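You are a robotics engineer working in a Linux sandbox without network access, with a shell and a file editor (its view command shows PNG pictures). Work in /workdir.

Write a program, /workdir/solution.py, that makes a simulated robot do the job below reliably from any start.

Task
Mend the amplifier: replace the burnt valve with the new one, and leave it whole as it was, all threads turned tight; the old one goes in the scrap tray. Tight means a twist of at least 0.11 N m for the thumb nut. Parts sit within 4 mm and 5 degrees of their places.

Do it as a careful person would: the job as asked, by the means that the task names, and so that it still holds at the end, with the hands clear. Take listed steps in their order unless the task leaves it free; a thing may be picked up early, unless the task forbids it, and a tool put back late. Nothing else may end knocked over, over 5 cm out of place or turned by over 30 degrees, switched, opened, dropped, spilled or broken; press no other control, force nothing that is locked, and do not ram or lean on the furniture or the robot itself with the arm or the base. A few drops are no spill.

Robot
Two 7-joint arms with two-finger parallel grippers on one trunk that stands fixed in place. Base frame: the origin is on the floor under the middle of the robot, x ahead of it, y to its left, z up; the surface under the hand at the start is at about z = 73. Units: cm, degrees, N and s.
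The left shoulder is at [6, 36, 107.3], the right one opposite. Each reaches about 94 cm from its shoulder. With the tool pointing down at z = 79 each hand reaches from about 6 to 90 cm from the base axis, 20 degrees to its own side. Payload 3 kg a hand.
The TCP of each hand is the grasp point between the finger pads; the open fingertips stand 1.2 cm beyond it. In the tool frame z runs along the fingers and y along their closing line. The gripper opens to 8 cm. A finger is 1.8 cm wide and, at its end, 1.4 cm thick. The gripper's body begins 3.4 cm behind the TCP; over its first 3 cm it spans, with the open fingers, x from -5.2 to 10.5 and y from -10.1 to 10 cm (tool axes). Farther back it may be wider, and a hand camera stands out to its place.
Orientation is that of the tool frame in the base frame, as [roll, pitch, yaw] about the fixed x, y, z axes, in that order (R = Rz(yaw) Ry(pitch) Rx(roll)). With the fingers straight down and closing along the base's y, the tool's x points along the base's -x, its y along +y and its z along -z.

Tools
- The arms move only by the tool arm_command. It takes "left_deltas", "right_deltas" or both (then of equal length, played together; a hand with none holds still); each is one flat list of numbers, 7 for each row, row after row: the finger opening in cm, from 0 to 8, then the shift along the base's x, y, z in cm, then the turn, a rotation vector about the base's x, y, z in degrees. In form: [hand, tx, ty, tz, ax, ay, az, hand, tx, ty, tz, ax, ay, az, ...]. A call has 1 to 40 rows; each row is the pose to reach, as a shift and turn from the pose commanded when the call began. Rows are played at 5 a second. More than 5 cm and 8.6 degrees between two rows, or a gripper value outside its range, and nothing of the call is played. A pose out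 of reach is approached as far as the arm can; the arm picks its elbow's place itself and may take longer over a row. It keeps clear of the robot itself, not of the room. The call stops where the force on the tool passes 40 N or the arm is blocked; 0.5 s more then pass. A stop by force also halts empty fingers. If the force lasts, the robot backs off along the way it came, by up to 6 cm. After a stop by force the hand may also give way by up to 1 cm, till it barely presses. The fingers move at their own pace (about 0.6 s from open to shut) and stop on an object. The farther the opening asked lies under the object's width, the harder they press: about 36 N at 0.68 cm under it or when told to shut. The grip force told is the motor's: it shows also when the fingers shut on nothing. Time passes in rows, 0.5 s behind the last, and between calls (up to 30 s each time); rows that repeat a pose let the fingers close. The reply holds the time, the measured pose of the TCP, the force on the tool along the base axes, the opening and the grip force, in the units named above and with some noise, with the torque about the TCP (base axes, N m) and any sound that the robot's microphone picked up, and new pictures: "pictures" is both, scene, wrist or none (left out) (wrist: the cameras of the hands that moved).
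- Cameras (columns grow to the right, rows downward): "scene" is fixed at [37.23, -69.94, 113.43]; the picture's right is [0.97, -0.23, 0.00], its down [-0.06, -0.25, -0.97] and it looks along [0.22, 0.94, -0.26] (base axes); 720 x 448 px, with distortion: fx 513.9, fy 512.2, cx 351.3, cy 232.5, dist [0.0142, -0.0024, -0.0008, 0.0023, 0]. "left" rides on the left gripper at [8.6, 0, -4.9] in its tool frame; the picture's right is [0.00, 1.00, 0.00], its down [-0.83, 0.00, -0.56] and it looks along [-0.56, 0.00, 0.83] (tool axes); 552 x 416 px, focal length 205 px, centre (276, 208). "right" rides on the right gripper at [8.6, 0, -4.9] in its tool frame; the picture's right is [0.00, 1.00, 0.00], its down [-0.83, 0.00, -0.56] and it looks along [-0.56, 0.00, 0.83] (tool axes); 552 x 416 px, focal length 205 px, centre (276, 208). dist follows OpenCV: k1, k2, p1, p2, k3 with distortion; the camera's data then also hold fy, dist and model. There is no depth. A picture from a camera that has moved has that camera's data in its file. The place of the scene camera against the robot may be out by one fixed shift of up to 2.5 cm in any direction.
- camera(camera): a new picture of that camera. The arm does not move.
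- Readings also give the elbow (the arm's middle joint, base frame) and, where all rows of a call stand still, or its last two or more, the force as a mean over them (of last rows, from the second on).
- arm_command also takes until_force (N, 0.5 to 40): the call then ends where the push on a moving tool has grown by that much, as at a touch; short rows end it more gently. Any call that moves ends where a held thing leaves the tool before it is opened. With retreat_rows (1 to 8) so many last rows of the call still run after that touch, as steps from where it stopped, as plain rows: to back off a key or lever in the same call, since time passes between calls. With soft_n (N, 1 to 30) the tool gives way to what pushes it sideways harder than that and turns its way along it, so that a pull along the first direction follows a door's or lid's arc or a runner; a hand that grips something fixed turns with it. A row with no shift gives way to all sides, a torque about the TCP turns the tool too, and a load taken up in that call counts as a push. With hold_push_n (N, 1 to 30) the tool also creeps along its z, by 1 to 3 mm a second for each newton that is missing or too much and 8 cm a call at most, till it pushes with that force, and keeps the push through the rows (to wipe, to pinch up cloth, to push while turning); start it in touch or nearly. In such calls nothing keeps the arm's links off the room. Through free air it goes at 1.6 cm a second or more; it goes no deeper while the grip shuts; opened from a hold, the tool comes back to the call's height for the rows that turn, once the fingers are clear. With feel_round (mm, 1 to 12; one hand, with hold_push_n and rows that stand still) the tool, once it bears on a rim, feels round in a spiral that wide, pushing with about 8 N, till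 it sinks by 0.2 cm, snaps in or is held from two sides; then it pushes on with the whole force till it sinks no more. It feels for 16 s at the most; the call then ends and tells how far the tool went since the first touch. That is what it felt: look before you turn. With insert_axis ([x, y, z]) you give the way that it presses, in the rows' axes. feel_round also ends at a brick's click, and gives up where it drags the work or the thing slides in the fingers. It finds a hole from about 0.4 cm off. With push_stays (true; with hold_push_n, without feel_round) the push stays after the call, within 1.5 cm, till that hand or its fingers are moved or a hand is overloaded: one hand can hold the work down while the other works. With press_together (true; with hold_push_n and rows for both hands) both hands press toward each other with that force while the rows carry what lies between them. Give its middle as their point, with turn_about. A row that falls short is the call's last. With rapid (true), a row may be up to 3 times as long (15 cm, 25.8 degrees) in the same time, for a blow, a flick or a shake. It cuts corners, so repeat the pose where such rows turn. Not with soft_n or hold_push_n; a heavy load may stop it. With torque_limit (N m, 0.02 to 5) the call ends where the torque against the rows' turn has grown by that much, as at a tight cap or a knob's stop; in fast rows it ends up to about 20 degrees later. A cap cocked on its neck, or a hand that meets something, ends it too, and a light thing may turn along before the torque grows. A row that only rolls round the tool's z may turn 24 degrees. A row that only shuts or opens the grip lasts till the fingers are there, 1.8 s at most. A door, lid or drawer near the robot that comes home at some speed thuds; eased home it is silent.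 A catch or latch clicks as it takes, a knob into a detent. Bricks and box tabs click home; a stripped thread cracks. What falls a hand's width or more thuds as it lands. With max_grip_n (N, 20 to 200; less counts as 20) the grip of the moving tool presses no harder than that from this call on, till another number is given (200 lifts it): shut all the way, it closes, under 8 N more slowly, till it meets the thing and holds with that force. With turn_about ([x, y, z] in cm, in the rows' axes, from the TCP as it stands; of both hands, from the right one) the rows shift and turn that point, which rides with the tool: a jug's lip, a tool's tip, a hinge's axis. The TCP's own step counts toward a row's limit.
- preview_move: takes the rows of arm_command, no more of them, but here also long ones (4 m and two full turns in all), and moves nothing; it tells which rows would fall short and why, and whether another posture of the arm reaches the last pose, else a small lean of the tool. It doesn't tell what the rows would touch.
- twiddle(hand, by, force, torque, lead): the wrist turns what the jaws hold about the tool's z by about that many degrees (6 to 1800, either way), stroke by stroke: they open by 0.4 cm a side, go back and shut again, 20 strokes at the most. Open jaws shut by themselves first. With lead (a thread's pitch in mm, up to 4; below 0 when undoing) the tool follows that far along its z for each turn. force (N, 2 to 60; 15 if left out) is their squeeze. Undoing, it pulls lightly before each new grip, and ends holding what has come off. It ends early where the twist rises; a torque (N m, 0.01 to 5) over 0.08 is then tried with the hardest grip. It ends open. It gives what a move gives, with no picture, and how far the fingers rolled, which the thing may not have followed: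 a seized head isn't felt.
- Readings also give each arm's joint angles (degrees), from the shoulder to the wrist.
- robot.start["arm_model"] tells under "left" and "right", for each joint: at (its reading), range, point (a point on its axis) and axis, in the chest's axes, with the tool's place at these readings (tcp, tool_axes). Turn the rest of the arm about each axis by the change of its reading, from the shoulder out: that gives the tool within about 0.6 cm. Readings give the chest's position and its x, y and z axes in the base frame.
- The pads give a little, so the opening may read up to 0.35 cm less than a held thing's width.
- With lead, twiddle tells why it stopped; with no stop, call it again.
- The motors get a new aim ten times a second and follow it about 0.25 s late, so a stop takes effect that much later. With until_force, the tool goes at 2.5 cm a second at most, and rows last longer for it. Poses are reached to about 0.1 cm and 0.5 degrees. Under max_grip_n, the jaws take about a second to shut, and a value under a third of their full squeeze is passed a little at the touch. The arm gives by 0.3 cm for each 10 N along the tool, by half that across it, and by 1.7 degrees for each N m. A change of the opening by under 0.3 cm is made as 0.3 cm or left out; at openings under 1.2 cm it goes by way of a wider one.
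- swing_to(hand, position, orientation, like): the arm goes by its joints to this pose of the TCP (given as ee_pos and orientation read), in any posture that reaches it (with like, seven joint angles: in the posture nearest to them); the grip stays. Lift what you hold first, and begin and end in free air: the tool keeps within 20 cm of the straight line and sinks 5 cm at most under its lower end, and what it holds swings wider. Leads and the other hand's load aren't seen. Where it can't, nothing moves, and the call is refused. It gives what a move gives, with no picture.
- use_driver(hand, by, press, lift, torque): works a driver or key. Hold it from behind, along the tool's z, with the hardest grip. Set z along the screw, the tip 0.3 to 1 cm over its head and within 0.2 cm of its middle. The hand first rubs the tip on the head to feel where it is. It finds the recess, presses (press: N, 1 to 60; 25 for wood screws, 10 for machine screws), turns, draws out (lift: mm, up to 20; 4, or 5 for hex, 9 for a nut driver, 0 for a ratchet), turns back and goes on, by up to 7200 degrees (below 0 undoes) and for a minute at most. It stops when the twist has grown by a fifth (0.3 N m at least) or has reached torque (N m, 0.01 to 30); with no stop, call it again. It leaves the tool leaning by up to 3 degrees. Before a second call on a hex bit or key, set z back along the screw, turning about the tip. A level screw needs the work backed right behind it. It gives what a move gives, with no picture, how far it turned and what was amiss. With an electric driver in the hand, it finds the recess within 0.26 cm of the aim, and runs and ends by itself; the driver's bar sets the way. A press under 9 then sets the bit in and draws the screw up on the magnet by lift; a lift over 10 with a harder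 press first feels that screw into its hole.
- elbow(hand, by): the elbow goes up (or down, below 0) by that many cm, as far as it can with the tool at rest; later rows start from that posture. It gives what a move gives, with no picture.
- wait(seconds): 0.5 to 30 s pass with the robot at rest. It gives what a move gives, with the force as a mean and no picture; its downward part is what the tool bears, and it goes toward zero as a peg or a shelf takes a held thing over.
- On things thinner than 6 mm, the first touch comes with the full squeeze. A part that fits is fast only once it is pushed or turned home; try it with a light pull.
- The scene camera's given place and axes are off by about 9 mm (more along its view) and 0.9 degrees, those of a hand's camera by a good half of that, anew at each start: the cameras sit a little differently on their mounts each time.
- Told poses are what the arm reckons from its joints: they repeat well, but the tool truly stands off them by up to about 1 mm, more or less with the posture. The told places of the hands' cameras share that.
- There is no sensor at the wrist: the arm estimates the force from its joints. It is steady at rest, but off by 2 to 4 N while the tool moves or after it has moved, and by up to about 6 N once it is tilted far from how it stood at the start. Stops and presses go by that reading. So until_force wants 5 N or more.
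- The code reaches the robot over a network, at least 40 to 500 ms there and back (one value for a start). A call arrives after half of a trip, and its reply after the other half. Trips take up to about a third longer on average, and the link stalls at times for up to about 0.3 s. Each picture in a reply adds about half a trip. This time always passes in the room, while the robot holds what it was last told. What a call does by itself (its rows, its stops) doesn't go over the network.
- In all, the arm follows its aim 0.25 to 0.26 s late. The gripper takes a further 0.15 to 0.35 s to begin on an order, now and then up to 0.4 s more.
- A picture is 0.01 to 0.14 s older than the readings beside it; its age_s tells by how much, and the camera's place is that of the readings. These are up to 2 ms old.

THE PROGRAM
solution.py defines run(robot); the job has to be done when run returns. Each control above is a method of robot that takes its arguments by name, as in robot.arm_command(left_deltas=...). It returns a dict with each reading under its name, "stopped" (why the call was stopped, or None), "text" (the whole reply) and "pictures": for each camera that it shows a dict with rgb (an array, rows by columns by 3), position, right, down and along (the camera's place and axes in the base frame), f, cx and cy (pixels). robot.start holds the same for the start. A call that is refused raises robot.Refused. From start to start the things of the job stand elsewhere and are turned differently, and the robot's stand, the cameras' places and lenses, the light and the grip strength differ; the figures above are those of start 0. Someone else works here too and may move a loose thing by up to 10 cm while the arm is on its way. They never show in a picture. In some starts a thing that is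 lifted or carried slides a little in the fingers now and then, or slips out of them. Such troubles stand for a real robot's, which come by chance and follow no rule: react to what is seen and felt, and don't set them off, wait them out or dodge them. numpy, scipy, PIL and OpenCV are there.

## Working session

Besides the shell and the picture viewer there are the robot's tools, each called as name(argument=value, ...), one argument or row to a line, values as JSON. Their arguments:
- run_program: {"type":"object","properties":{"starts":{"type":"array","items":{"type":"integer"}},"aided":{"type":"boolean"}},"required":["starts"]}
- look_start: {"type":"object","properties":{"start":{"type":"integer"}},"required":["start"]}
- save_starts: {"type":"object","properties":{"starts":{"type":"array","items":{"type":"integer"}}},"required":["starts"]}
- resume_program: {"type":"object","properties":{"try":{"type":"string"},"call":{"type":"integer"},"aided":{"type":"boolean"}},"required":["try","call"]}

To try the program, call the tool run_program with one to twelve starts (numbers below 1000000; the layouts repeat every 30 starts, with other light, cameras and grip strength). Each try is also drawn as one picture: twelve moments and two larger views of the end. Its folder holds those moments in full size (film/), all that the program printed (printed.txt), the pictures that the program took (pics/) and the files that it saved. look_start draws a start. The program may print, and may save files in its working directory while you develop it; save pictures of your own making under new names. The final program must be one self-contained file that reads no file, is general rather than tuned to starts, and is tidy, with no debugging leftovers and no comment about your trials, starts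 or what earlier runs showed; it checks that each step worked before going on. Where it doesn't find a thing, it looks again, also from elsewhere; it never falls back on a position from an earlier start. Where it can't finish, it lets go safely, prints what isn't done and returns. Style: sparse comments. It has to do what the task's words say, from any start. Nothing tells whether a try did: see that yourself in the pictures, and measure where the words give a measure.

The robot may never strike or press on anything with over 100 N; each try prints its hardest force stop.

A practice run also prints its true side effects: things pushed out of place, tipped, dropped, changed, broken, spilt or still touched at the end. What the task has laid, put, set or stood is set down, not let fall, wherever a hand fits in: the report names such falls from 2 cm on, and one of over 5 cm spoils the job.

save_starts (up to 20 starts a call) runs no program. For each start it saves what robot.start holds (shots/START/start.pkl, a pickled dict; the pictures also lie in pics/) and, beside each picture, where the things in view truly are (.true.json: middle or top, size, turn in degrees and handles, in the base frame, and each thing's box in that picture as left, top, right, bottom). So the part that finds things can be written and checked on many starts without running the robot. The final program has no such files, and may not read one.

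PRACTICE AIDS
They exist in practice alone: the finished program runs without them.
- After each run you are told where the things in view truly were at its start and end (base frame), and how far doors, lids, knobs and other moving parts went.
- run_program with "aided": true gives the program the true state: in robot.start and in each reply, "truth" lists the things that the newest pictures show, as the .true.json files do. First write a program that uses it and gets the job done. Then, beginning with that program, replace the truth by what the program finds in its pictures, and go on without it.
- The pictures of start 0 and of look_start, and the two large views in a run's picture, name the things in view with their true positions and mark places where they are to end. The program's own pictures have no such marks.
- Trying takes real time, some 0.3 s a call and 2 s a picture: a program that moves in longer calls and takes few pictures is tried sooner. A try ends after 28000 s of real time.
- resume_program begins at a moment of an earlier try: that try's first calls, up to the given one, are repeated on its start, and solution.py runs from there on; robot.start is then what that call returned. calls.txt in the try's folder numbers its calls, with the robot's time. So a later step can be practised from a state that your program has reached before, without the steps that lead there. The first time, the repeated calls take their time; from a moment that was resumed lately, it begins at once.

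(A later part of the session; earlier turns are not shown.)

resume_program(
  try="069_start1032",
  call=318,
  aided=true,
)

```text
start 1032: the program ran to its end; ended at 864 s after 56 calls; force stops 0; side effects: none; picture: runs/072_start1032/film.png
truly, at the start (base frame, cm): valve cage middle [58.6, 9.0, 85.5], turned -90.0 degrees; valve middle [58.6, 10.2, 83.3], turned -90.0 degrees; valve middle [42.4, 9.7, 74.5], turned -147.0 degrees; thumb nut middle [55.8, 17.8, 89.5], turned -90.0 degrees; thumb nut middle [61.4, 17.8, 89.5], turned -90.0 degrees; thumb nut middle [55.8, 0.2, 89.5], turned -90.0 degrees; thumb nut middle [61.4, 0.2, 89.5], turned -90.0 degrees; burnt valve middle [58.6, 4.4, 83.3], turned -90.0 degrees; scrap top [68.3, -14.0, 73.4], turned -90.0 degrees; valve amp middle [61.2, 9.0, 81.4], turned -90.0 degrees; valve holder middle [55.3, -12.5, 73.9], turned -90.0 degrees
truly, at the end (base frame, cm): valve cage middle [58.6, 9.1, 85.5], turned -90.0 degrees; valve middle [58.6, 10.2, 83.3], turned -90.0 degrees; valve middle [58.6, 4.4, 83.3], turned -172.0 degrees; thumb nut middle [46.5, 25.4, 73.6], turned -81.0 degrees; thumb nut middle [47.6, 31.5, 73.6], turned -81.0 degrees; thumb nut middle [41.9, -13.5, 73.6], turned -88.0 degrees; thumb nut middle [47.6, -13.4, 73.6], turned -79.0 degrees; burnt valve middle [68.5, -13.8, 74.9], turned 0.0 degrees; scrap top [68.3, -14.0, 73.4], turned -90.0 degrees; saddle box middle [52.1, 55.0, 73.8], turned -94.0 degrees; open-coil pickup middle [56.8, -34.5, 74.2], turned -87.0 degrees; jack box middle [59.7, 54.8, 73.9], turned -87.0 degrees; pick tin middle [52.3, 64.5, 73.8], turned -85.0 degrees; covered pickup middle [56.8, -27.3, 74.2], turned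 -94.0 degrees; guitar body middle [65.7, -63.0, 77.0], turned -90.0 degrees; pin box middle [59.9, 64.2, 73.8], turned -96.0 degrees
truly, parts that move: brown parts box right side turns from 90 (shut) to 0 (open) degrees: 0 at the start, 0 to 0 on the way, 0 at the end; brown parts box right back ear turns from 90 (shut) to 0 (open) degrees: 0 at the start, 0 to 0 on the way, 0 at the end; brown parts box right front ear turns from 90 (shut) to 0 (open) degrees: -0 at the start, -0 to -0 on the way, -0 at the end
864 Not done: turn a thumb nut tight; turn a thumb nut tight; turn a thumb nut tight; turn a thumb nut tight
```

```bash
cd /workdir && cat /tmp/bash_jobs.1000/6e84e8489c63/stdout | tail -60; cat /tmp/bash_jobs.1000/6e84e8489c63/stderr | tail; ls; ls v; wc -l src/*.py
```

```text
left [72] ['close_in<find<fetch']
13.6 ... ... ... ... G.G G.G ... ... 
14.1 ... GGG GGG GGG GGG GGG ... ... 
14.8 .d. GGG GGG GGG GGG GGG ... ..G 
15.5 GGG GGG GGG GGG GGG GGG ... GGG 
right [34] ['close_in<find<scrap']
13.6 ... ... ... ... ... ... ... ... 
14.1 ... ... GGG ... ... ... ... ... 
14.8 .dd G.G GGG GGG G.G ... ... ... 
15.5 ddd GGG GGG GGG GGG ... ... ... 
2047 solution.py

real	10m33.858s
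user	10m34.044s
sys	0m0.204s
__pycache__
b.sh
base.py
crop.py
data.py
e.py
e1.py
e10.py
e11.py
e12.py
e13.py
e14.py
e15.py
e16.py
e17.py
e18.py
e19.py
e2.py
e20.py
e21.py
e22.py
e23.py
e24.py
e25.py
e26.py
e27.py
e3.py
e4.py
e5.py
e6.py
e7.py
e8.py
e9.py
e9h.py
ev.py
inj.py
lg.py
lg2.py
log.txt
meta.jsonl
mk.sh
mont.py
p1.py
p2.py
p3.py
p4.py
pics
rs.py
runs
shots
solution.py
src
start0
sub.py
t1.py
t10.py
t11.py
t12.py
t13.py
t14.py
t15.py
t16.py
t17.py
t18.py
t19.py
t2.py
t20.py
t21.py
t22.py
t23.py
t24.py
t25.py
t26.py
t27.py
t28.py
t29.py
t3.py
t30.py
t31.py
t32.py
t33.py
t34.py
t35.py
t36.py
t37.py
t38.py
t39.py
t4.py
t40.py
t41.py
t42.py
t43.py
t44.py
t45.py
t46.py
t47.py
t48.py
t49.py
t5.py
t50.py
t51.py
t52.py
t53.py
t54.py
t55.py
t56.py
t57.py
t58.py
t59.py
t6.py
t60.py
t61.py
t62.py
t63.py
t64.py
t65.py
t66.py
t67.py
t68.py
t69.py
t7.py
t70.py
t71.py
t72.py
t73.py
t8.py
t9.py
tbl.py
tbl2.py
v
x1.py
a.png
b.png
cal.json
cal.py
cal2.py
hole.pk
layouts.pkl
m.png
ny.py
ny2.py
o1.txt
o2.txt
solution_066.py
src_028
src_030
src_045
src_051
src_053
src_056
src_058
src_062
src_066
state.py
t13_after.txt
t13_before.txt
x.py
x1023.py
   205 src/aided.py
   247 src/arm.py
   118 src/core.py
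   138 src/dev.py
   815 src/job.py
    65 src/room.py
   214 src/see.py
   441 src/things.py
  2243 total
```

```bash
cd /workdir && cat src/core.py src/room.py
```

```text
"""Replace the amplifier's burnt valve: strip it, swap the valve, rebuild it. Lengths in cm, angles in degrees."""
from collections import namedtuple
from contextlib import suppress
from itertools import product
from operator import attrgetter, itemgetter

import cv2
import numpy as np
from numpy.linalg import inv, norm
from scipy.optimize import least_squares
from scipy.spatial.transform import Rotation

BENCH, TRAY_FLOOR, HOLDER, CHASSIS, PLATE, ABOVE = 73.0, 73.4, 74.8, 79.3, 88.9, 96.0
X, Y, UP = np.eye(3)


class Setback(Exception):
    """A step went wrong and may be tried again."""


# Geometry

def spin(axis, degrees):
    return Rotation.from_rotvec(np.radians(degrees) * np.asarray(axis, float)).as_matrix()


def upright(yaw):
    """Fingers down; at yaw 0 they close along y and the camera is on the robot's side."""
    return spin(UP, yaw) @ np.diag([-1.0, 1.0, -1.0])


def heading(v):
    return float(np.degrees(np.arctan2(v[1], v[0])))


def wrap(angle, period=360):
    return (angle + period / 2) % period - period / 2


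def level(point, z):
    return np.array([point[0], point[1], z], float)


def apart(a, b):
    return float(np.hypot(a[0] - b[0], a[1] - b[1]))


def frame(pos, rot=np.eye(3)):
    pose = np.eye(4)
    pose[:3, :3], pose[:3, 3] = rot, pos
    return pose


def split(pose):
    return pose[:3, 3], pose[:3, :3]


def carry(pose, points):
    return points @ pose[:3, :3].T + pose[:3, 3]


def differ(a, b, cm, degrees):
    shift, turn = split(inv(a) @ b)
    return norm(shift) > cm or Rotation.from_matrix(turn).magnitude() > np.radians(degrees)


def grid(xs, ys, zs):
    return np.stack(np.meshgrid(xs, ys, zs, indexing="ij"), -1).reshape(-1, 3).astype(float)


def circle(radius, *heights, n=24):
    a = np.linspace(0, 2 * np.pi, n, endpoint=False)
    return np.vstack([np.column_stack([radius * np.cos(a), radius * np.sin(a), np.full(n, z)]) for z in heights])


def corners(hx, hy, *heights):
    return grid((-hx, hx), (-hy, hy), heights)


def border(hx, hy, z):
    along = np.linspace(-0.8, 0.8, 4)
    return np.vstack([grid(hx * along, (-hy, hy), [z]), grid((-hx, hx), hy * along, [z])])


def box_edges(half, centre):
    """Points along the edges of a box, and the normals of the two faces that meet at each."""
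    rows = [(centre + half * (s * one + t * two + k * along), s * one, t * two)
            for along, one, two in ((X, Y, UP), (Y, UP, X), (UP, X, Y)) for s, t in product((1, -1), repeat=2)
            for k in np.linspace(-0.85, 0.85, int(half @ along / 5) + 4)]
    return np.array(rows).transpose(1, 0, 2)


def slab(xs, ys, z):
    return grid(*(np.linspace(lo, hi, int((hi - lo) / 0.7) + 2) for lo, hi in (xs, ys)), [z])


def around(centres, *points):
    return (centres[:, None] + np.vstack(points)).reshape(-1, 3)


class Place:
    """A position and yaw on the bench."""

    def __init__(self, xy, yaw=0.0):
        self.xy, self.yaw = np.array(xy[:2], float), float(yaw)

    @classmethod
    def of(cls, pose):
        return cls(pose[:2, 3], heading(pose[:, 0]))

    def pose(self, z=0.0):
        return frame(level(self.xy, z), spin(UP, self.yaw))

    def at(self, dx=0.0, dy=0.0, z=0.0):
        return carry(self.pose(), np.array([dx, dy, z]))

    def local(self, points):
        return carry(inv(self.pose()), points)


# Room for the hand

HAND = np.vstack([slab((-3.1, 3.1), (-10.2, 10.2), -3.4), slab((-3.1, 3.1), (-10.2, 10.2), -9.0),
                  slab((-5.2, -3.1), (-2, 2), -4.5), slab((3.1, 11), (-1.6, 1.6), -4.2),
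                  *(slab((-5.5, 5.5), (-5.5, 5.5), z)[::3] for z in (-12, -18, -24))])


def hand(opening):
    finger = np.vstack([slab((-0.9, 0.9), (opening / 2, opening / 2 + thick), z)
                        for z, thick in ((1.2, 1.4), (0.2, 1.45), (-0.8, 1.5), (-1.8, 2.0), (-2.8, 2.5))])
    return np.vstack([HAND, finger, finger * [1, -1, 1]])


def clearance(obstacles, points):
    if points[:, 2].min() < BENCH:
        return -1.0
    return min((obstacle.distance(points).min() for obstacle in obstacles), default=np.inf)


def crowding(obstacles, points, shift):
    """How much the points rub against obstacles when they are shifted."""
    swept = around(np.outer(np.linspace(0.2, 1, 5), shift), points)
    return 40 * sum((0.5 - obstacle.distance(swept)).clip(0).mean() for obstacle in obstacles)


class Block:
    """An upright box that stands on the bench."""

    def __init__(self, place, xs, ys, top):
        self.place, self.top = place, top
        self.mid, self.half = np.mean([xs, ys], 1), np.ptp([xs, ys], axis=1) / 2

    def distance(self, points):
        p = self.place.local(points)
        out = np.column_stack([np.abs(p[:, :2] - self.mid) - self.half, p[:, 2] - self.top])
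        return norm(np.maximum(out, 0), axis=1) + np.minimum(out.max(1), 0)


class Clutter:
    """All that no view shows as bare bench: surely in the way up to LOW, and perhaps up to TOP."""
    CELL, CELLS, LOW, TOP, MARGIN = 0.15, 400, BENCH + 1.9, BENCH + 3.3, 0.0

    def __init__(self, views, but=None, where=None):
        span = self.CELL * (np.arange(self.CELLS) - self.CELLS / 2)
        cells = level(np.mean([view.origin for view in views], 0), BENCH) + grid(span, span, [0])
        free = np.any([view.shows("bench", cells) > 0.5 for view in views], 0)
        if but is not None:
            free |= np.all([view.covers(but, cells) for view in views], 0)
        if where:
            free |= ~where(cells)
        free = cv2.morphologyEx(np.uint8(free).reshape(self.CELLS, -1), cv2.MORPH_CLOSE, np.ones((3, 3), np.uint8))
        self.corner = cells[0, :2]
        outside, inside = (cv2.distanceTransform(mask, cv2.DIST_L2, 5) for mask in (free, 1 - free))
        self.room = (outside - 0.5 * inside) * self.CELL

    def distance(self, points):
        i, j = np.clip(((points[:, :2] - self.corner) / self.CELL).round().astype(int), 0, self.CELLS - 1).T
        gap = np.hypot(self.room[i, j].clip(0), (points[:, 2] - self.TOP).clip(0))
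        return np.where(points[:, 2] > self.LOW, gap.clip(0.2), self.room[i, j] - self.MARGIN)


class TallClutter(Clutter):
    LOW, TOP, MARGIN = 95.0, 95.0, 0.6
```

```bash
cd /workdir && cat src/job.py | head -420
```

```text
# The job

TRIES, BACK = 20, 15.5
LOOKOUTS = ((-14, -10), (-14, 14), (4, -24), (4, 24), (-10, -42), (-10, 44), (16, -10), (16, 12), (-28, -16), (-28, 16),
            (14, -36), (14, 38))
FALL_LOOKOUTS = ((0, 14), (4, 42), (-16, 20), (-12, -12), (8, -18))
MEETING = np.array([45, 0, 102.0])
SIDE_GRIP, SIDEWAYS = MEETING - 4.4 * UP, spin(X, 90) @ upright(90)
PROBES = np.vstack([np.zeros(3), circle(0.25, 0, n=4), circle(0.5, 0, n=8)])


class Job:
    def __init__(self, robot):
        self.robot = robot
        self.left, self.right = Arm(robot, "left"), Arm(robot, "right")
        self.nuts = [Part("thumb nut", ANY_NUT, NUT_BODY, self.left if y > 0 else self.right, (x, y, 0, PLATE),
                          (-13.8 + x, 2.55 * y), sure=0.85) for x, y, _ in sorted(STUDS, key=lambda stud: -stud[1])]
        self.cage = Part("valve cage", CAGE, CAGE_BODY, self.left, (0, 0, -90, 79.2), (-1, 29),
                         (-90, -45, 0, 45), sure=0.55, lookout=106, tumbled=TumbledCage)
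        self.damper = Part("valve damper", DAMPER, DAMPER_BODY, self.left, (0, -1.7, -90, 86.5), (-14, 32),
                           (0, -90), sure=0.7, tumbled=TumbledDamper)
        self.burnt = Part("burnt valve", BURNT, VALVE_BODY, self.right, parking=(-17, -14))
        self.valve = Part("new valve", VALVE, VALVE_BODY, self.right, parking=(-17, -14))
        self.tray = Part("scrap tray", TRAY, None, self.right, parking=(6, -20))
        self.socket, self.decoys = None, []

    def steps(self):
        return [("find the amplifier with the left hand", self.calibrate, self.left),
                ("find the amplifier with the right hand", self.calibrate, self.right),
                *[("take a thumb nut off", self.take_off, nut) for nut in self.nuts[::-1]],
                ("take the cage off", self.take_off, self.cage),
                ("take the damper off", self.take_off, self.damper),
                ("put the burnt valve in the scrap tray", self.scrap, self.burnt),
                ("plug the new valve in", self.plug_in, self.valve),
                ("put the damper back", self.put_back, self.damper),
                ("put the cage back", self.put_back, self.cage),
                *[("turn a thumb nut tight", self.screw_on, nut) for nut in self.nuts]]

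    def attempt(self, step, *what):
        for tried in range(TRIES):
            try:
                if tried:
                    self.settle()
                for part in (self.cage, self.damper):
                    if part.astray and step not in (self.finish, self.let_go):
                        self.recover(part)
                step(*what)
                return True
            except (Setback, self.robot.Refused) as trouble:
                print(f"Setback: {trouble}")
        return False

    def settle(self):
        """Let things come to rest, and get both hands empty and clear."""
        reply = self.robot.wait(seconds=3)
        for arm in (self.left, self.right):
            arm.read(reply, anew=True)
            if not arm.load:
                arm.release(min(8.0, max(arm.opening, arm.gap + 1.0)))
            arm.unwind()
            if not arm.load:
                arm.rise()
        for arm in (self.right, self.left):
            if arm.load:
                self.put_aside(arm)

    def finish(self):
        self.settle()
        self.left.rest()
        self.right.rest()

    def let_go(self):
        """Set down whatever a hand still holds, right where it is."""
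        for arm in (self.left, self.right):
            if load := arm.load:
                arm.touch(BENCH + 1.3)
                arm.release(load.grasp.opening)
        self.finish()

    def other(self, arm):
        return self.right if arm is self.left else self.left

    def use(self, arm):
        self.other(arm).rest()
        if arm.contorted() and not arm.load:
            arm.rest()
        return arm

    # Finding things

    def rough_amp(self, arm):
        for y in (9, -8, 26):
            self.use(arm).travel(np.array([52, y, 110.0]), upright(0), 8.0)
            place, alike = search(arm.look(), WHOLE_AMP, [62, 5, 0], 35, 0.8, np.arange(-24, 25, 4.0))
            if alike > 0.65:
                return place
        raise Setback("the amplifier is not to be seen")

    def calibrate(self, arm):
        """Work out the amplifier's place and the camera's mounting from the nuts, seen from several sides."""
        amp = self.rough_amp(arm)
        middle = amp.at(0, 6 * arm.sign, 98)
        poses = [(amp.at(-14, y * arm.sign, 106), upright(0)) for y in (26, 10)]
        sights = []
        for pos, rot in poses + [(middle, arm.facing(middle, roll)) for roll in (95, 20, -55, -130)]:
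            self.use(arm).travel(pos, rot, 8.0)
            view = arm.look()
            sights += [(view, stud, pixel) for stud in STUDS
                       if (pixel := nut_pixel(view, amp.at(*stud[:2], 90.2))) is not None]

        def misses(n):
            out = [0.6 * (n[:6] - arm.mount), [5 * (n[9] - 90.2)]]
            for view, stud, pixel in sights:
                view.remount(n[:6])
                out.append(view.project(Place(n[6:8], n[8]).at(*stud[:2], n[9])) - pixel)
            return np.concatenate(out)

        solved = least_squares(misses, [*arm.mount, *amp.xy, amp.yaw, 90.2], loss="soft_l1", f_scale=0.4)
        if len(sights) < 9 or np.median(np.abs(solved.fun[7:])) > 0.5:
            raise Setback("the thumb nuts were not seen well enough")
        arm.mount, arm.amp = solved.x[:6], Place(solved.x[6:8], solved.x[8])

    def check_amp(self, arm):
        """Look whether the amplifier has moved, and follow it; gives the view."""
        amp = arm.amp
        self.use(arm).travel(amp.at(0, 0, 97), upright(amp.yaw), 8.0)
        view = arm.look()
        marks = stud_marks(self.nuts, self.cage.fitted)
        place, alike = search(view, marks, amp.at(), 1.0, 0.15, amp.yaw + np.arange(-3, 3.1))
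        if alike < 0.45:
            rough, _ = search(view, CAGED_AMP if self.cage.fitted else OPEN_AMP, amp.at(), 13, 0.6,
                              amp.yaw + np.arange(-45, 46, 3.0))
            place, alike = search(view, marks, rough.at(), 2.0, 0.15, rough.yaw + np.arange(-6, 6.1))
        if alike < 0.35:
            raise Setback("the amplifier's studs are not to be seen")
        if differ(amp.pose(), place.pose(), 0.3, 1.5):
            for each in (self.left, self.right):
                each.amp = Place.of(place.pose() @ inv(amp.pose()) @ each.amp.pose())
            return self.check_amp(arm)
        return view

    def blocks(self, arm, part):
        """The tall things that the hand has to clear while it handles a part."""
        amp = arm.amp
        blocks = [Block(amp, (-5.7, 10.8), (-12.6, 12.6), CHASSIS), Block(amp, (-7.5, -5), (-12.6, 12.6), 77.6),
                  Block(amp, (-1.5, 1.5), (-6.1, 2.7), 87.7), Block(amp, (5.2, 10.4), (-9, 9.5), 84.8),
                  Block(amp, (6.5, 9.3), (-10, 10.7), 84.4)]
        blocks += [Block(Place(amp.at(*nut.seat[:2])), (-half, half), (-half, half), 90.2)
                   for nut in self.nuts for half in [1.0 if nut.fitted else 0.3]]
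        if self.cage.fitted:
            blocks += [Block(amp, (-4, 4), (-10, 10), PLATE), Block(amp, (-0.6, 0.6), (-4.5, 4.5), 91.9)]
        elif part is not self.cage and self.cage.berth:
            blocks.append(cage_block(self.cage.berth))
        return blocks

    def surroundings(self, arm, views, part, seen):
        """The blocks and all that the views show on the bench besides the part; what stands at its back may be tall."""
        but, blocks, cage = carry(seen.pose, part.body) if seen else None, self.blocks(arm, part), self.cage
        if part is not cage and cage.berth and not cage.fitted:
            parked = (CAGE.spot(view, cage.berth.xy, 12) for view in views[:3])
            blocks += [cage_block(each.place) for each in parked if each and each.share > cage.sure]
        return blocks + [Clutter(views, but), TallClutter(views, but, lambda cells: arm.amp.local(cells)[:, 0] > BACK)]

    def in_the_way(self, arm, views, part, seen):
        """The surroundings of a part that is to be picked up, with the scrap tray in its true shape."""
        tray = max(filter(None, (TRAY.spot(view, seen.pos, 14) for view in views[:3])), key=SHARE, default=None)
        if tray and seen.floor == TRAY_FLOOR:
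            return self.blocks(arm, part) + tray_walls(tray.place, 9)
        return self.surroundings(arm, views, part, seen) + ([tray_block(tray.place)] if tray else [])

    def spot(self, arm, view, part, centre, radius):
        """The best sighting of a part on any of the surfaces it may rest on, or None."""
        others = [arm.amp.at(*nut.seat[:2], 89.8) if nut.fitted else nut.near for nut in self.nuts if nut is not part]
        studs = carry(arm.amp.pose(), around(STUDS, grid([0], [0], range(80, 91))))

        def on(floor):
            def allowed(centres):
                x, y, _ = arm.amp.local(centres).T
                on_plate, on_amp = (abs(x) < 4) & (abs(y) < 10), (abs(x - 2.55) < 8.3) & (abs(y) < 12.6)
                ok = {BENCH: ~on_amp, CHASSIS: on_amp & ~(on_plate & self.cage.fitted)}.get(floor, on_plate)
                if part not in self.nuts:
                    return ok & (x < BACK + 2)
                ok &= (x < BACK) | (view.shows("bench", centres[:, None] + circle(2, 0, n=8)).mean(1) > 0.45)
                return (ok & ~view.in_line(centres, others + self.decoys, 1.6)
                        & ~view.in_line(centres, studs if floor < PLATE else (), 0.8))
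            return allowed

        floors = [BENCH] + [CHASSIS] * (part in self.nuts) + ([part.seat[3]] if part.seat else [])
        sightings = (part.spot(view, centre, radius, floor, on(floor)) for floor in floors)
        seen = max(filter(None, sightings), key=SHARE, default=None)
        if seen and seen.floor == BENCH and part is not self.tray and (tray := TRAY.spot(view, seen.pos, 7)):
            if tray_block(tray.place).distance(seen.pos[None]) < -0.5:
                return part.spot(view, seen.pos, 1.5, TRAY_FLOOR) or seen
        return seen

    def arm_for(self, part, place):
        arms = [part.arm] + [self.other(part.arm)] * (part is not self.tray)
        return self.use(min(arms, key=lambda arm: max(arm.strain(level(place, 76), arm.facing(place, -30)), 0.35)))

    def close_in(self, part, place):
        """Look at a place and follow a sighting till it lies below; gives the arm, its views and the sighting."""
        earlier = far = None
        for _ in range(3):
            arm = self.arm_for(part, place)
            arm.hover(place, max(part.lookout, 102 if arm.amp.local(place)[0] > 11 else 0))
            view = arm.look()
            seen = self.spot(arm, view, part, place, 2.5)
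            if not seen or seen.share < part.sure:
                if part in self.nuts and far and far.share >= part.sure:  # glare can hide a nut from above
                    return arm, [earlier, view], far
                seen = max(filter(None, (seen, self.spot(arm, view, part, place, 24))), key=SHARE, default=None)
            if not seen:
                break
            if apart(seen.pos, place) < 6:
                return arm, [view], seen
            earlier, far, place = view, seen, seen.pos
        return None

    def find(self, part):
        """Look round till a part is seen for sure, or else take the best of the doubtful sightings."""
        amp, doubtful = part.arm.amp, []
        first = amp.at(*part.seat[:2]) if part.fitted else amp.at(*part.parking) if part.near is None else part.near
        for place in [first] + sorted((amp.at(*xy) for xy in LOOKOUTS), key=lambda place: apart(place, first)):
            found = self.close_in(part, place)
            if found and found[2].share >= part.sure:
                break
            doubtful += [found[2]] if found else []
        else:
            found = doubtful and self.close_in(part, max(doubtful, key=SHARE).pos)
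        if not found:
            self.decoys, part.astray = [], True
            raise Setback(f"the {part.name} is not to be found")
        part.near, part.yaw = found[2].pos, found[2].place.yaw
        if part in self.nuts and norm(part.near - amp.at(*part.seat[:2], 89.9)) < 0.8:
            part.fitted = True
            raise Setback("a thumb nut is on its stud after all")
        return found

    def find_fallen(self, part):
        """Look from three sides at one place after another till the cage or the damper is seen, in any attitude."""
        amp, found = part.arm.amp, []
        places = [amp.at() if part.near is None else part.near, *(amp.at(*xy) for xy in FALL_LOOKOUTS)]
        for _ in range(2 * len(places)):
            place = places.pop(0)
            arm, views = self.arm_for(part, place), []
            for roll in (-120, 80, -20):
                arm.hover(place, max(part.lookout, 102), arm.facing(place, roll))
                views.append(arm.look())
            seen = part.spot_anyhow(views, place, 24)
            if seen.share > 0.47 and apart(seen.pos, place) > 10:
                places.insert(0, seen.pos)
            elif seen.share > 0.55:
                found.append((arm, views, seen))
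            if not places or found and found[-1][2].share > 0.7:
                break
        if not found:
            raise Setback(f"the {part.name} is not to be found")
        arm, views, seen = max(found, key=lambda each: each[2].share)
        part.near, part.yaw = seen.pos, seen.place.yaw
        return self.use(arm), views, seen

    # Picking up and laying down

    def inspect(self, arm, views, rough, obstacles):
        """Look at a nut from more sides to make sure of it and to tell which way up it rests."""
        def above(grasp):
            return frame(8 * UP) @ rough.hand_pose(grasp)

        self.decoys.append(rough.pos)
        sides = arm.ranked(NUT.grasps, above, obstacles)
        for looks in range(1, 5):
            side, pose = sides[0], above(sides[0])
            sides = [other for other in sides if differ(other.pose, side.pose, 3, 55)]
            while clearance(obstacles, carry(pose, hand(side.opening))) < 0.2:
                pose = frame(UP) @ pose
            arm.travel(*split(pose), side.opening)
            views.append(arm.look())
            seen = triangulate(views, rough)
            clear = [view for view in views if shows_nut(view, seen.pos)]
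            if looks > 1 and len(clear) > 1:
                self.decoys.pop()
                return resting_nut(clear, seen)
        raise Setback("what looked like a thumb nut is not one, or has moved")

    def plan_grasp(self, part, arm, views, seen):
        """The best grasp that there is room and reach for, and the sighting that it belongs to."""
        if part in self.nuts:
            seen = self.inspect(arm, views, seen, self.in_the_way(arm, views, part, seen))
        obstacles = self.in_the_way(arm, views, part, seen) if seen.floor < CHASSIS - 1 or part in self.nuts else []
        low = seen.pos[2] < 81
        worth_trying = 0 if low and len(part.tried) > 1 else 12
        for grasp in arm.ranked(seen.look.grasps, seen.hand_pose, obstacles, part.tried)[:worth_trying]:
            pose = seen.hand_pose(grasp)
            if clearance(obstacles, carry(pose, hand(grasp.opening))) > -0.3 and arm.reaches(*split(pose)):
                part.tried.append(pose)
                if not grasp.weak:
                    return seen, grasp
                self.slide_clear(part, arm, seen, grasp, obstacles)
                break
        else:
            if low:
                part.tried = []
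                (self.shove if part is self.cage else self.drag_clear)(part, arm, seen, obstacles)
        raise Setback(f"the {part.name} lay where no hand could grasp it")

    def escapes(self, part, arm, seen, obstacles, ways=circle(1, 0, n=12)):
        """Shifts along the bench, each with what it costs to bring a part there and to grasp it."""
        footprint = carry(seen.pose, part.body) * [1, 1, 0] + BENCH * UP
        grasps = sorted(seen.look.grasps, key=attrgetter("cost"))[:30]
        for shift in np.vstack([far * ways for far in (2, 4, 8, 12)]):
            if (seen.pos + shift)[0] > 39:
                effort = min(arm.effort(grasp, frame(shift) @ seen.hand_pose(grasp), obstacles) for grasp in grasps)
                yield effort + 0.02 * norm(shift) + crowding(obstacles, footprint, shift), shift

    def slide_clear(self, part, arm, seen, grasp, obstacles):
        """Pinch a valve that only the fingertips reach, and slide it to where it can be grasped."""
        (pos, rot), skew = split(seen.hand_pose(grasp)), wrap(heading(grasp.pose[:, 1]) - 90, 180)
        ways = []
        for turn in (0, -15, 15, -30, 30):
            turned = frame(pos, spin(UP, skew + turn)) @ frame(-pos) @ seen.place.pose()
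            fingers = carry(frame(pos, spin(UP, turn) @ rot), hand(grasp.width))
            for cost, shift in self.escapes(part, arm, seen._replace(place=Place.of(turned)), obstacles):
                blocked = clearance(obstacles, around(np.outer(np.linspace(0, 1, 8), shift), fingers)) < 0
                ways.append((cost + 0.004 * abs(turn) + 5 * blocked, turn, shift))
        _, turn, shift = min(ways, key=itemgetter(0))
        self.close_on(arm, part, seen, grasp)
        arm.load = None
        arm.move(arm.aim + shift / 12, spin(UP, turn) @ arm.aim_rot, step=0.1, until_force=30)
        for _ in range(2):  # the pinch may ride up on the glass, which ends a move but still draws the valve along
            arm.move(level(pos + shift, arm.aim[2]), step=0.4, until_force=30)
        arm.release(grasp.opening)
        part.near, part.tried = seen.pos + shift, []

    def drag_clear(self, part, arm, seen, obstacles):
        """Press on a part with shut fingers and draw it to where it can be grasped."""
        body = carry(seen.pose, part.body)
        top = level((body.min(0) + body.max(0)) / 2, body[:, 2].max() + 1.2)
        _, shift = min(self.escapes(part, arm, seen, obstacles), key=itemgetter(0))

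        def awkward(pose):
            points, (pos, rot) = carry(pose, hand(0)), split(pose)
            room = min(clearance(obstacles, points), 0.6)
            return 10 * crowding(obstacles, points, shift) + arm.strain(pos, rot) + apart(pos, top) - 3 * room

        sides = grid((0, -0.5, 0.5), (0, -0.5, 0.5, -1, 1), [0])
        poses = [frame(top, upright(yaw)) @ frame(side) for side in sides for yaw in range(0, 360, 15)]
        poses = [pose for pose in poses if clearance(obstacles, carry(pose, HAND)) > 0]
        if not poses:
            return
        pos, rot = split(min(poses, key=awkward))
        self.use(arm).travel(level(pos, PLATE), rot, 0.1)
        if abs((arm.touch(top[2] - 0.6) or 0) - top[2]) < 0.4:
            arm.go(arm.aim - 0.15 * UP)
            arm.move(arm.aim + shift, step=0.4, until_force=20)
            part.near = seen.pos + shift
        arm.go(arm.aim + 2 * UP)

    def shove(self, cage, arm, seen, obstacles):
        """Push the fallen cage to where it can be grasped; upside down, it is pushed till it tips on to its side."""
        lean, body = level(-seen.pose[:3, 2], 0), carry(seen.pose, TumbledCage.BOX.corners)
        upper, pushes = body[body[:, 2].argsort()[-4:]], []
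        if seen.pose[2, 2] > -0.5:
            options = self.escapes(cage, arm, seen, obstacles, circle(1, 0, n=4) @ spin(UP, seen.place.yaw).T)
        else:
            options = [(0, 7 * lean / norm(lean))] * bool((seen.pos + 15 * lean)[0] > 31)
        for (cost, shift), turn in product(options, range(0, 360, 45)):
            way, rot = shift / norm(shift), upright(heading(shift) + turn)
            start = upper[(upper @ way).argsort()[:2]].mean(0) - 0.8 * UP - 3.5 * way
            swept = around(np.outer((0, 0.5, 1), shift + 2.5 * way), carry(frame(start, rot), hand(0)))
            if (room := clearance(self.blocks(arm, cage), swept)) > 0:
                pushes.append((cost + arm.strain(start, rot) - min(room, 0.6), start, rot, shift + 2.5 * way))
        if pushes:
            _, start, rot, shift = min(pushes, key=itemgetter(0))
            self.use(arm).travel(level(start, PLATE), rot, 0.1)
            arm.reach_down(start[2])
            arm.move(start + shift, step=0.4, until_force=12)
            arm.go(arm.aim + 4 * UP, step=1.5)
            cage.near = seen.pos + 0.7 * shift

    def close_on(self, arm, part, seen, grasp):
        """Come up to a part, looking twice more on the way, and grip it."""
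        pos, rot = split(seen.hand_pose(grasp))
        back = 3.5 * way_out(rot)
        self.use(arm).travel(pos + back + 3.5 * UP, rot, grasp.opening)
        if closer := seen.again(arm.look()):
            pos, rot = split(closer.hand_pose(grasp))
            arm.go(pos + back, rot, 2.0)
        if not closer or not closer.again(arm.look()):
            raise Setback(f"the {part.name} is no longer where it was seen")
        arm.trim()
        arm.reach(pos - level(pos + back, arm.aim[2]))
        arm.grip(Load(part, seen.look, grasp))

    def pick(self, part, found, aside=False):
        """Take a part that has been found; tells whether its own arm now holds it the way it is fitted."""
        arm = found[0]
        seen, grasp = self.plan_grasp(part, *found)
        load, ready = Load(part, seen.look, grasp), arm is part.arm and grasp.handy and not aside
        berth = (seen.place if seen.floor == BENCH else part.berth) if ready else self.free_place(arm, load, seen)
        self.close_on(arm, part, seen, grasp)
        part.fitted, part.berth, part.tried = False, berth, []
        arm.go(arm.aim + 2.5 * UP, step=0.7)
        return ready

    def fetch(self, part):
        """Get a part into its own arm's fingers the way it is fitted, laying it out anew where that is needed."""
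        for _ in range(6):
            found = self.find(part)
            if self.pick(part, found):
                return found[0]
            self.put_aside(found[0])
        raise Setback(f"the {part.name} could not be laid out for a good grasp")

    def convey(self, arm, pos, rot):
        """Carry the load to a pose, no higher than the things on the way demand."""
        self.use(arm)
        rows = [(None, arm.aim, arm.aim_rot)] + arm.path(pos, rot, 2.0)
        swept = np.vstack([carry(frame(level(at, 0), turn), arm.body()) for _, at, turn in rows])
```

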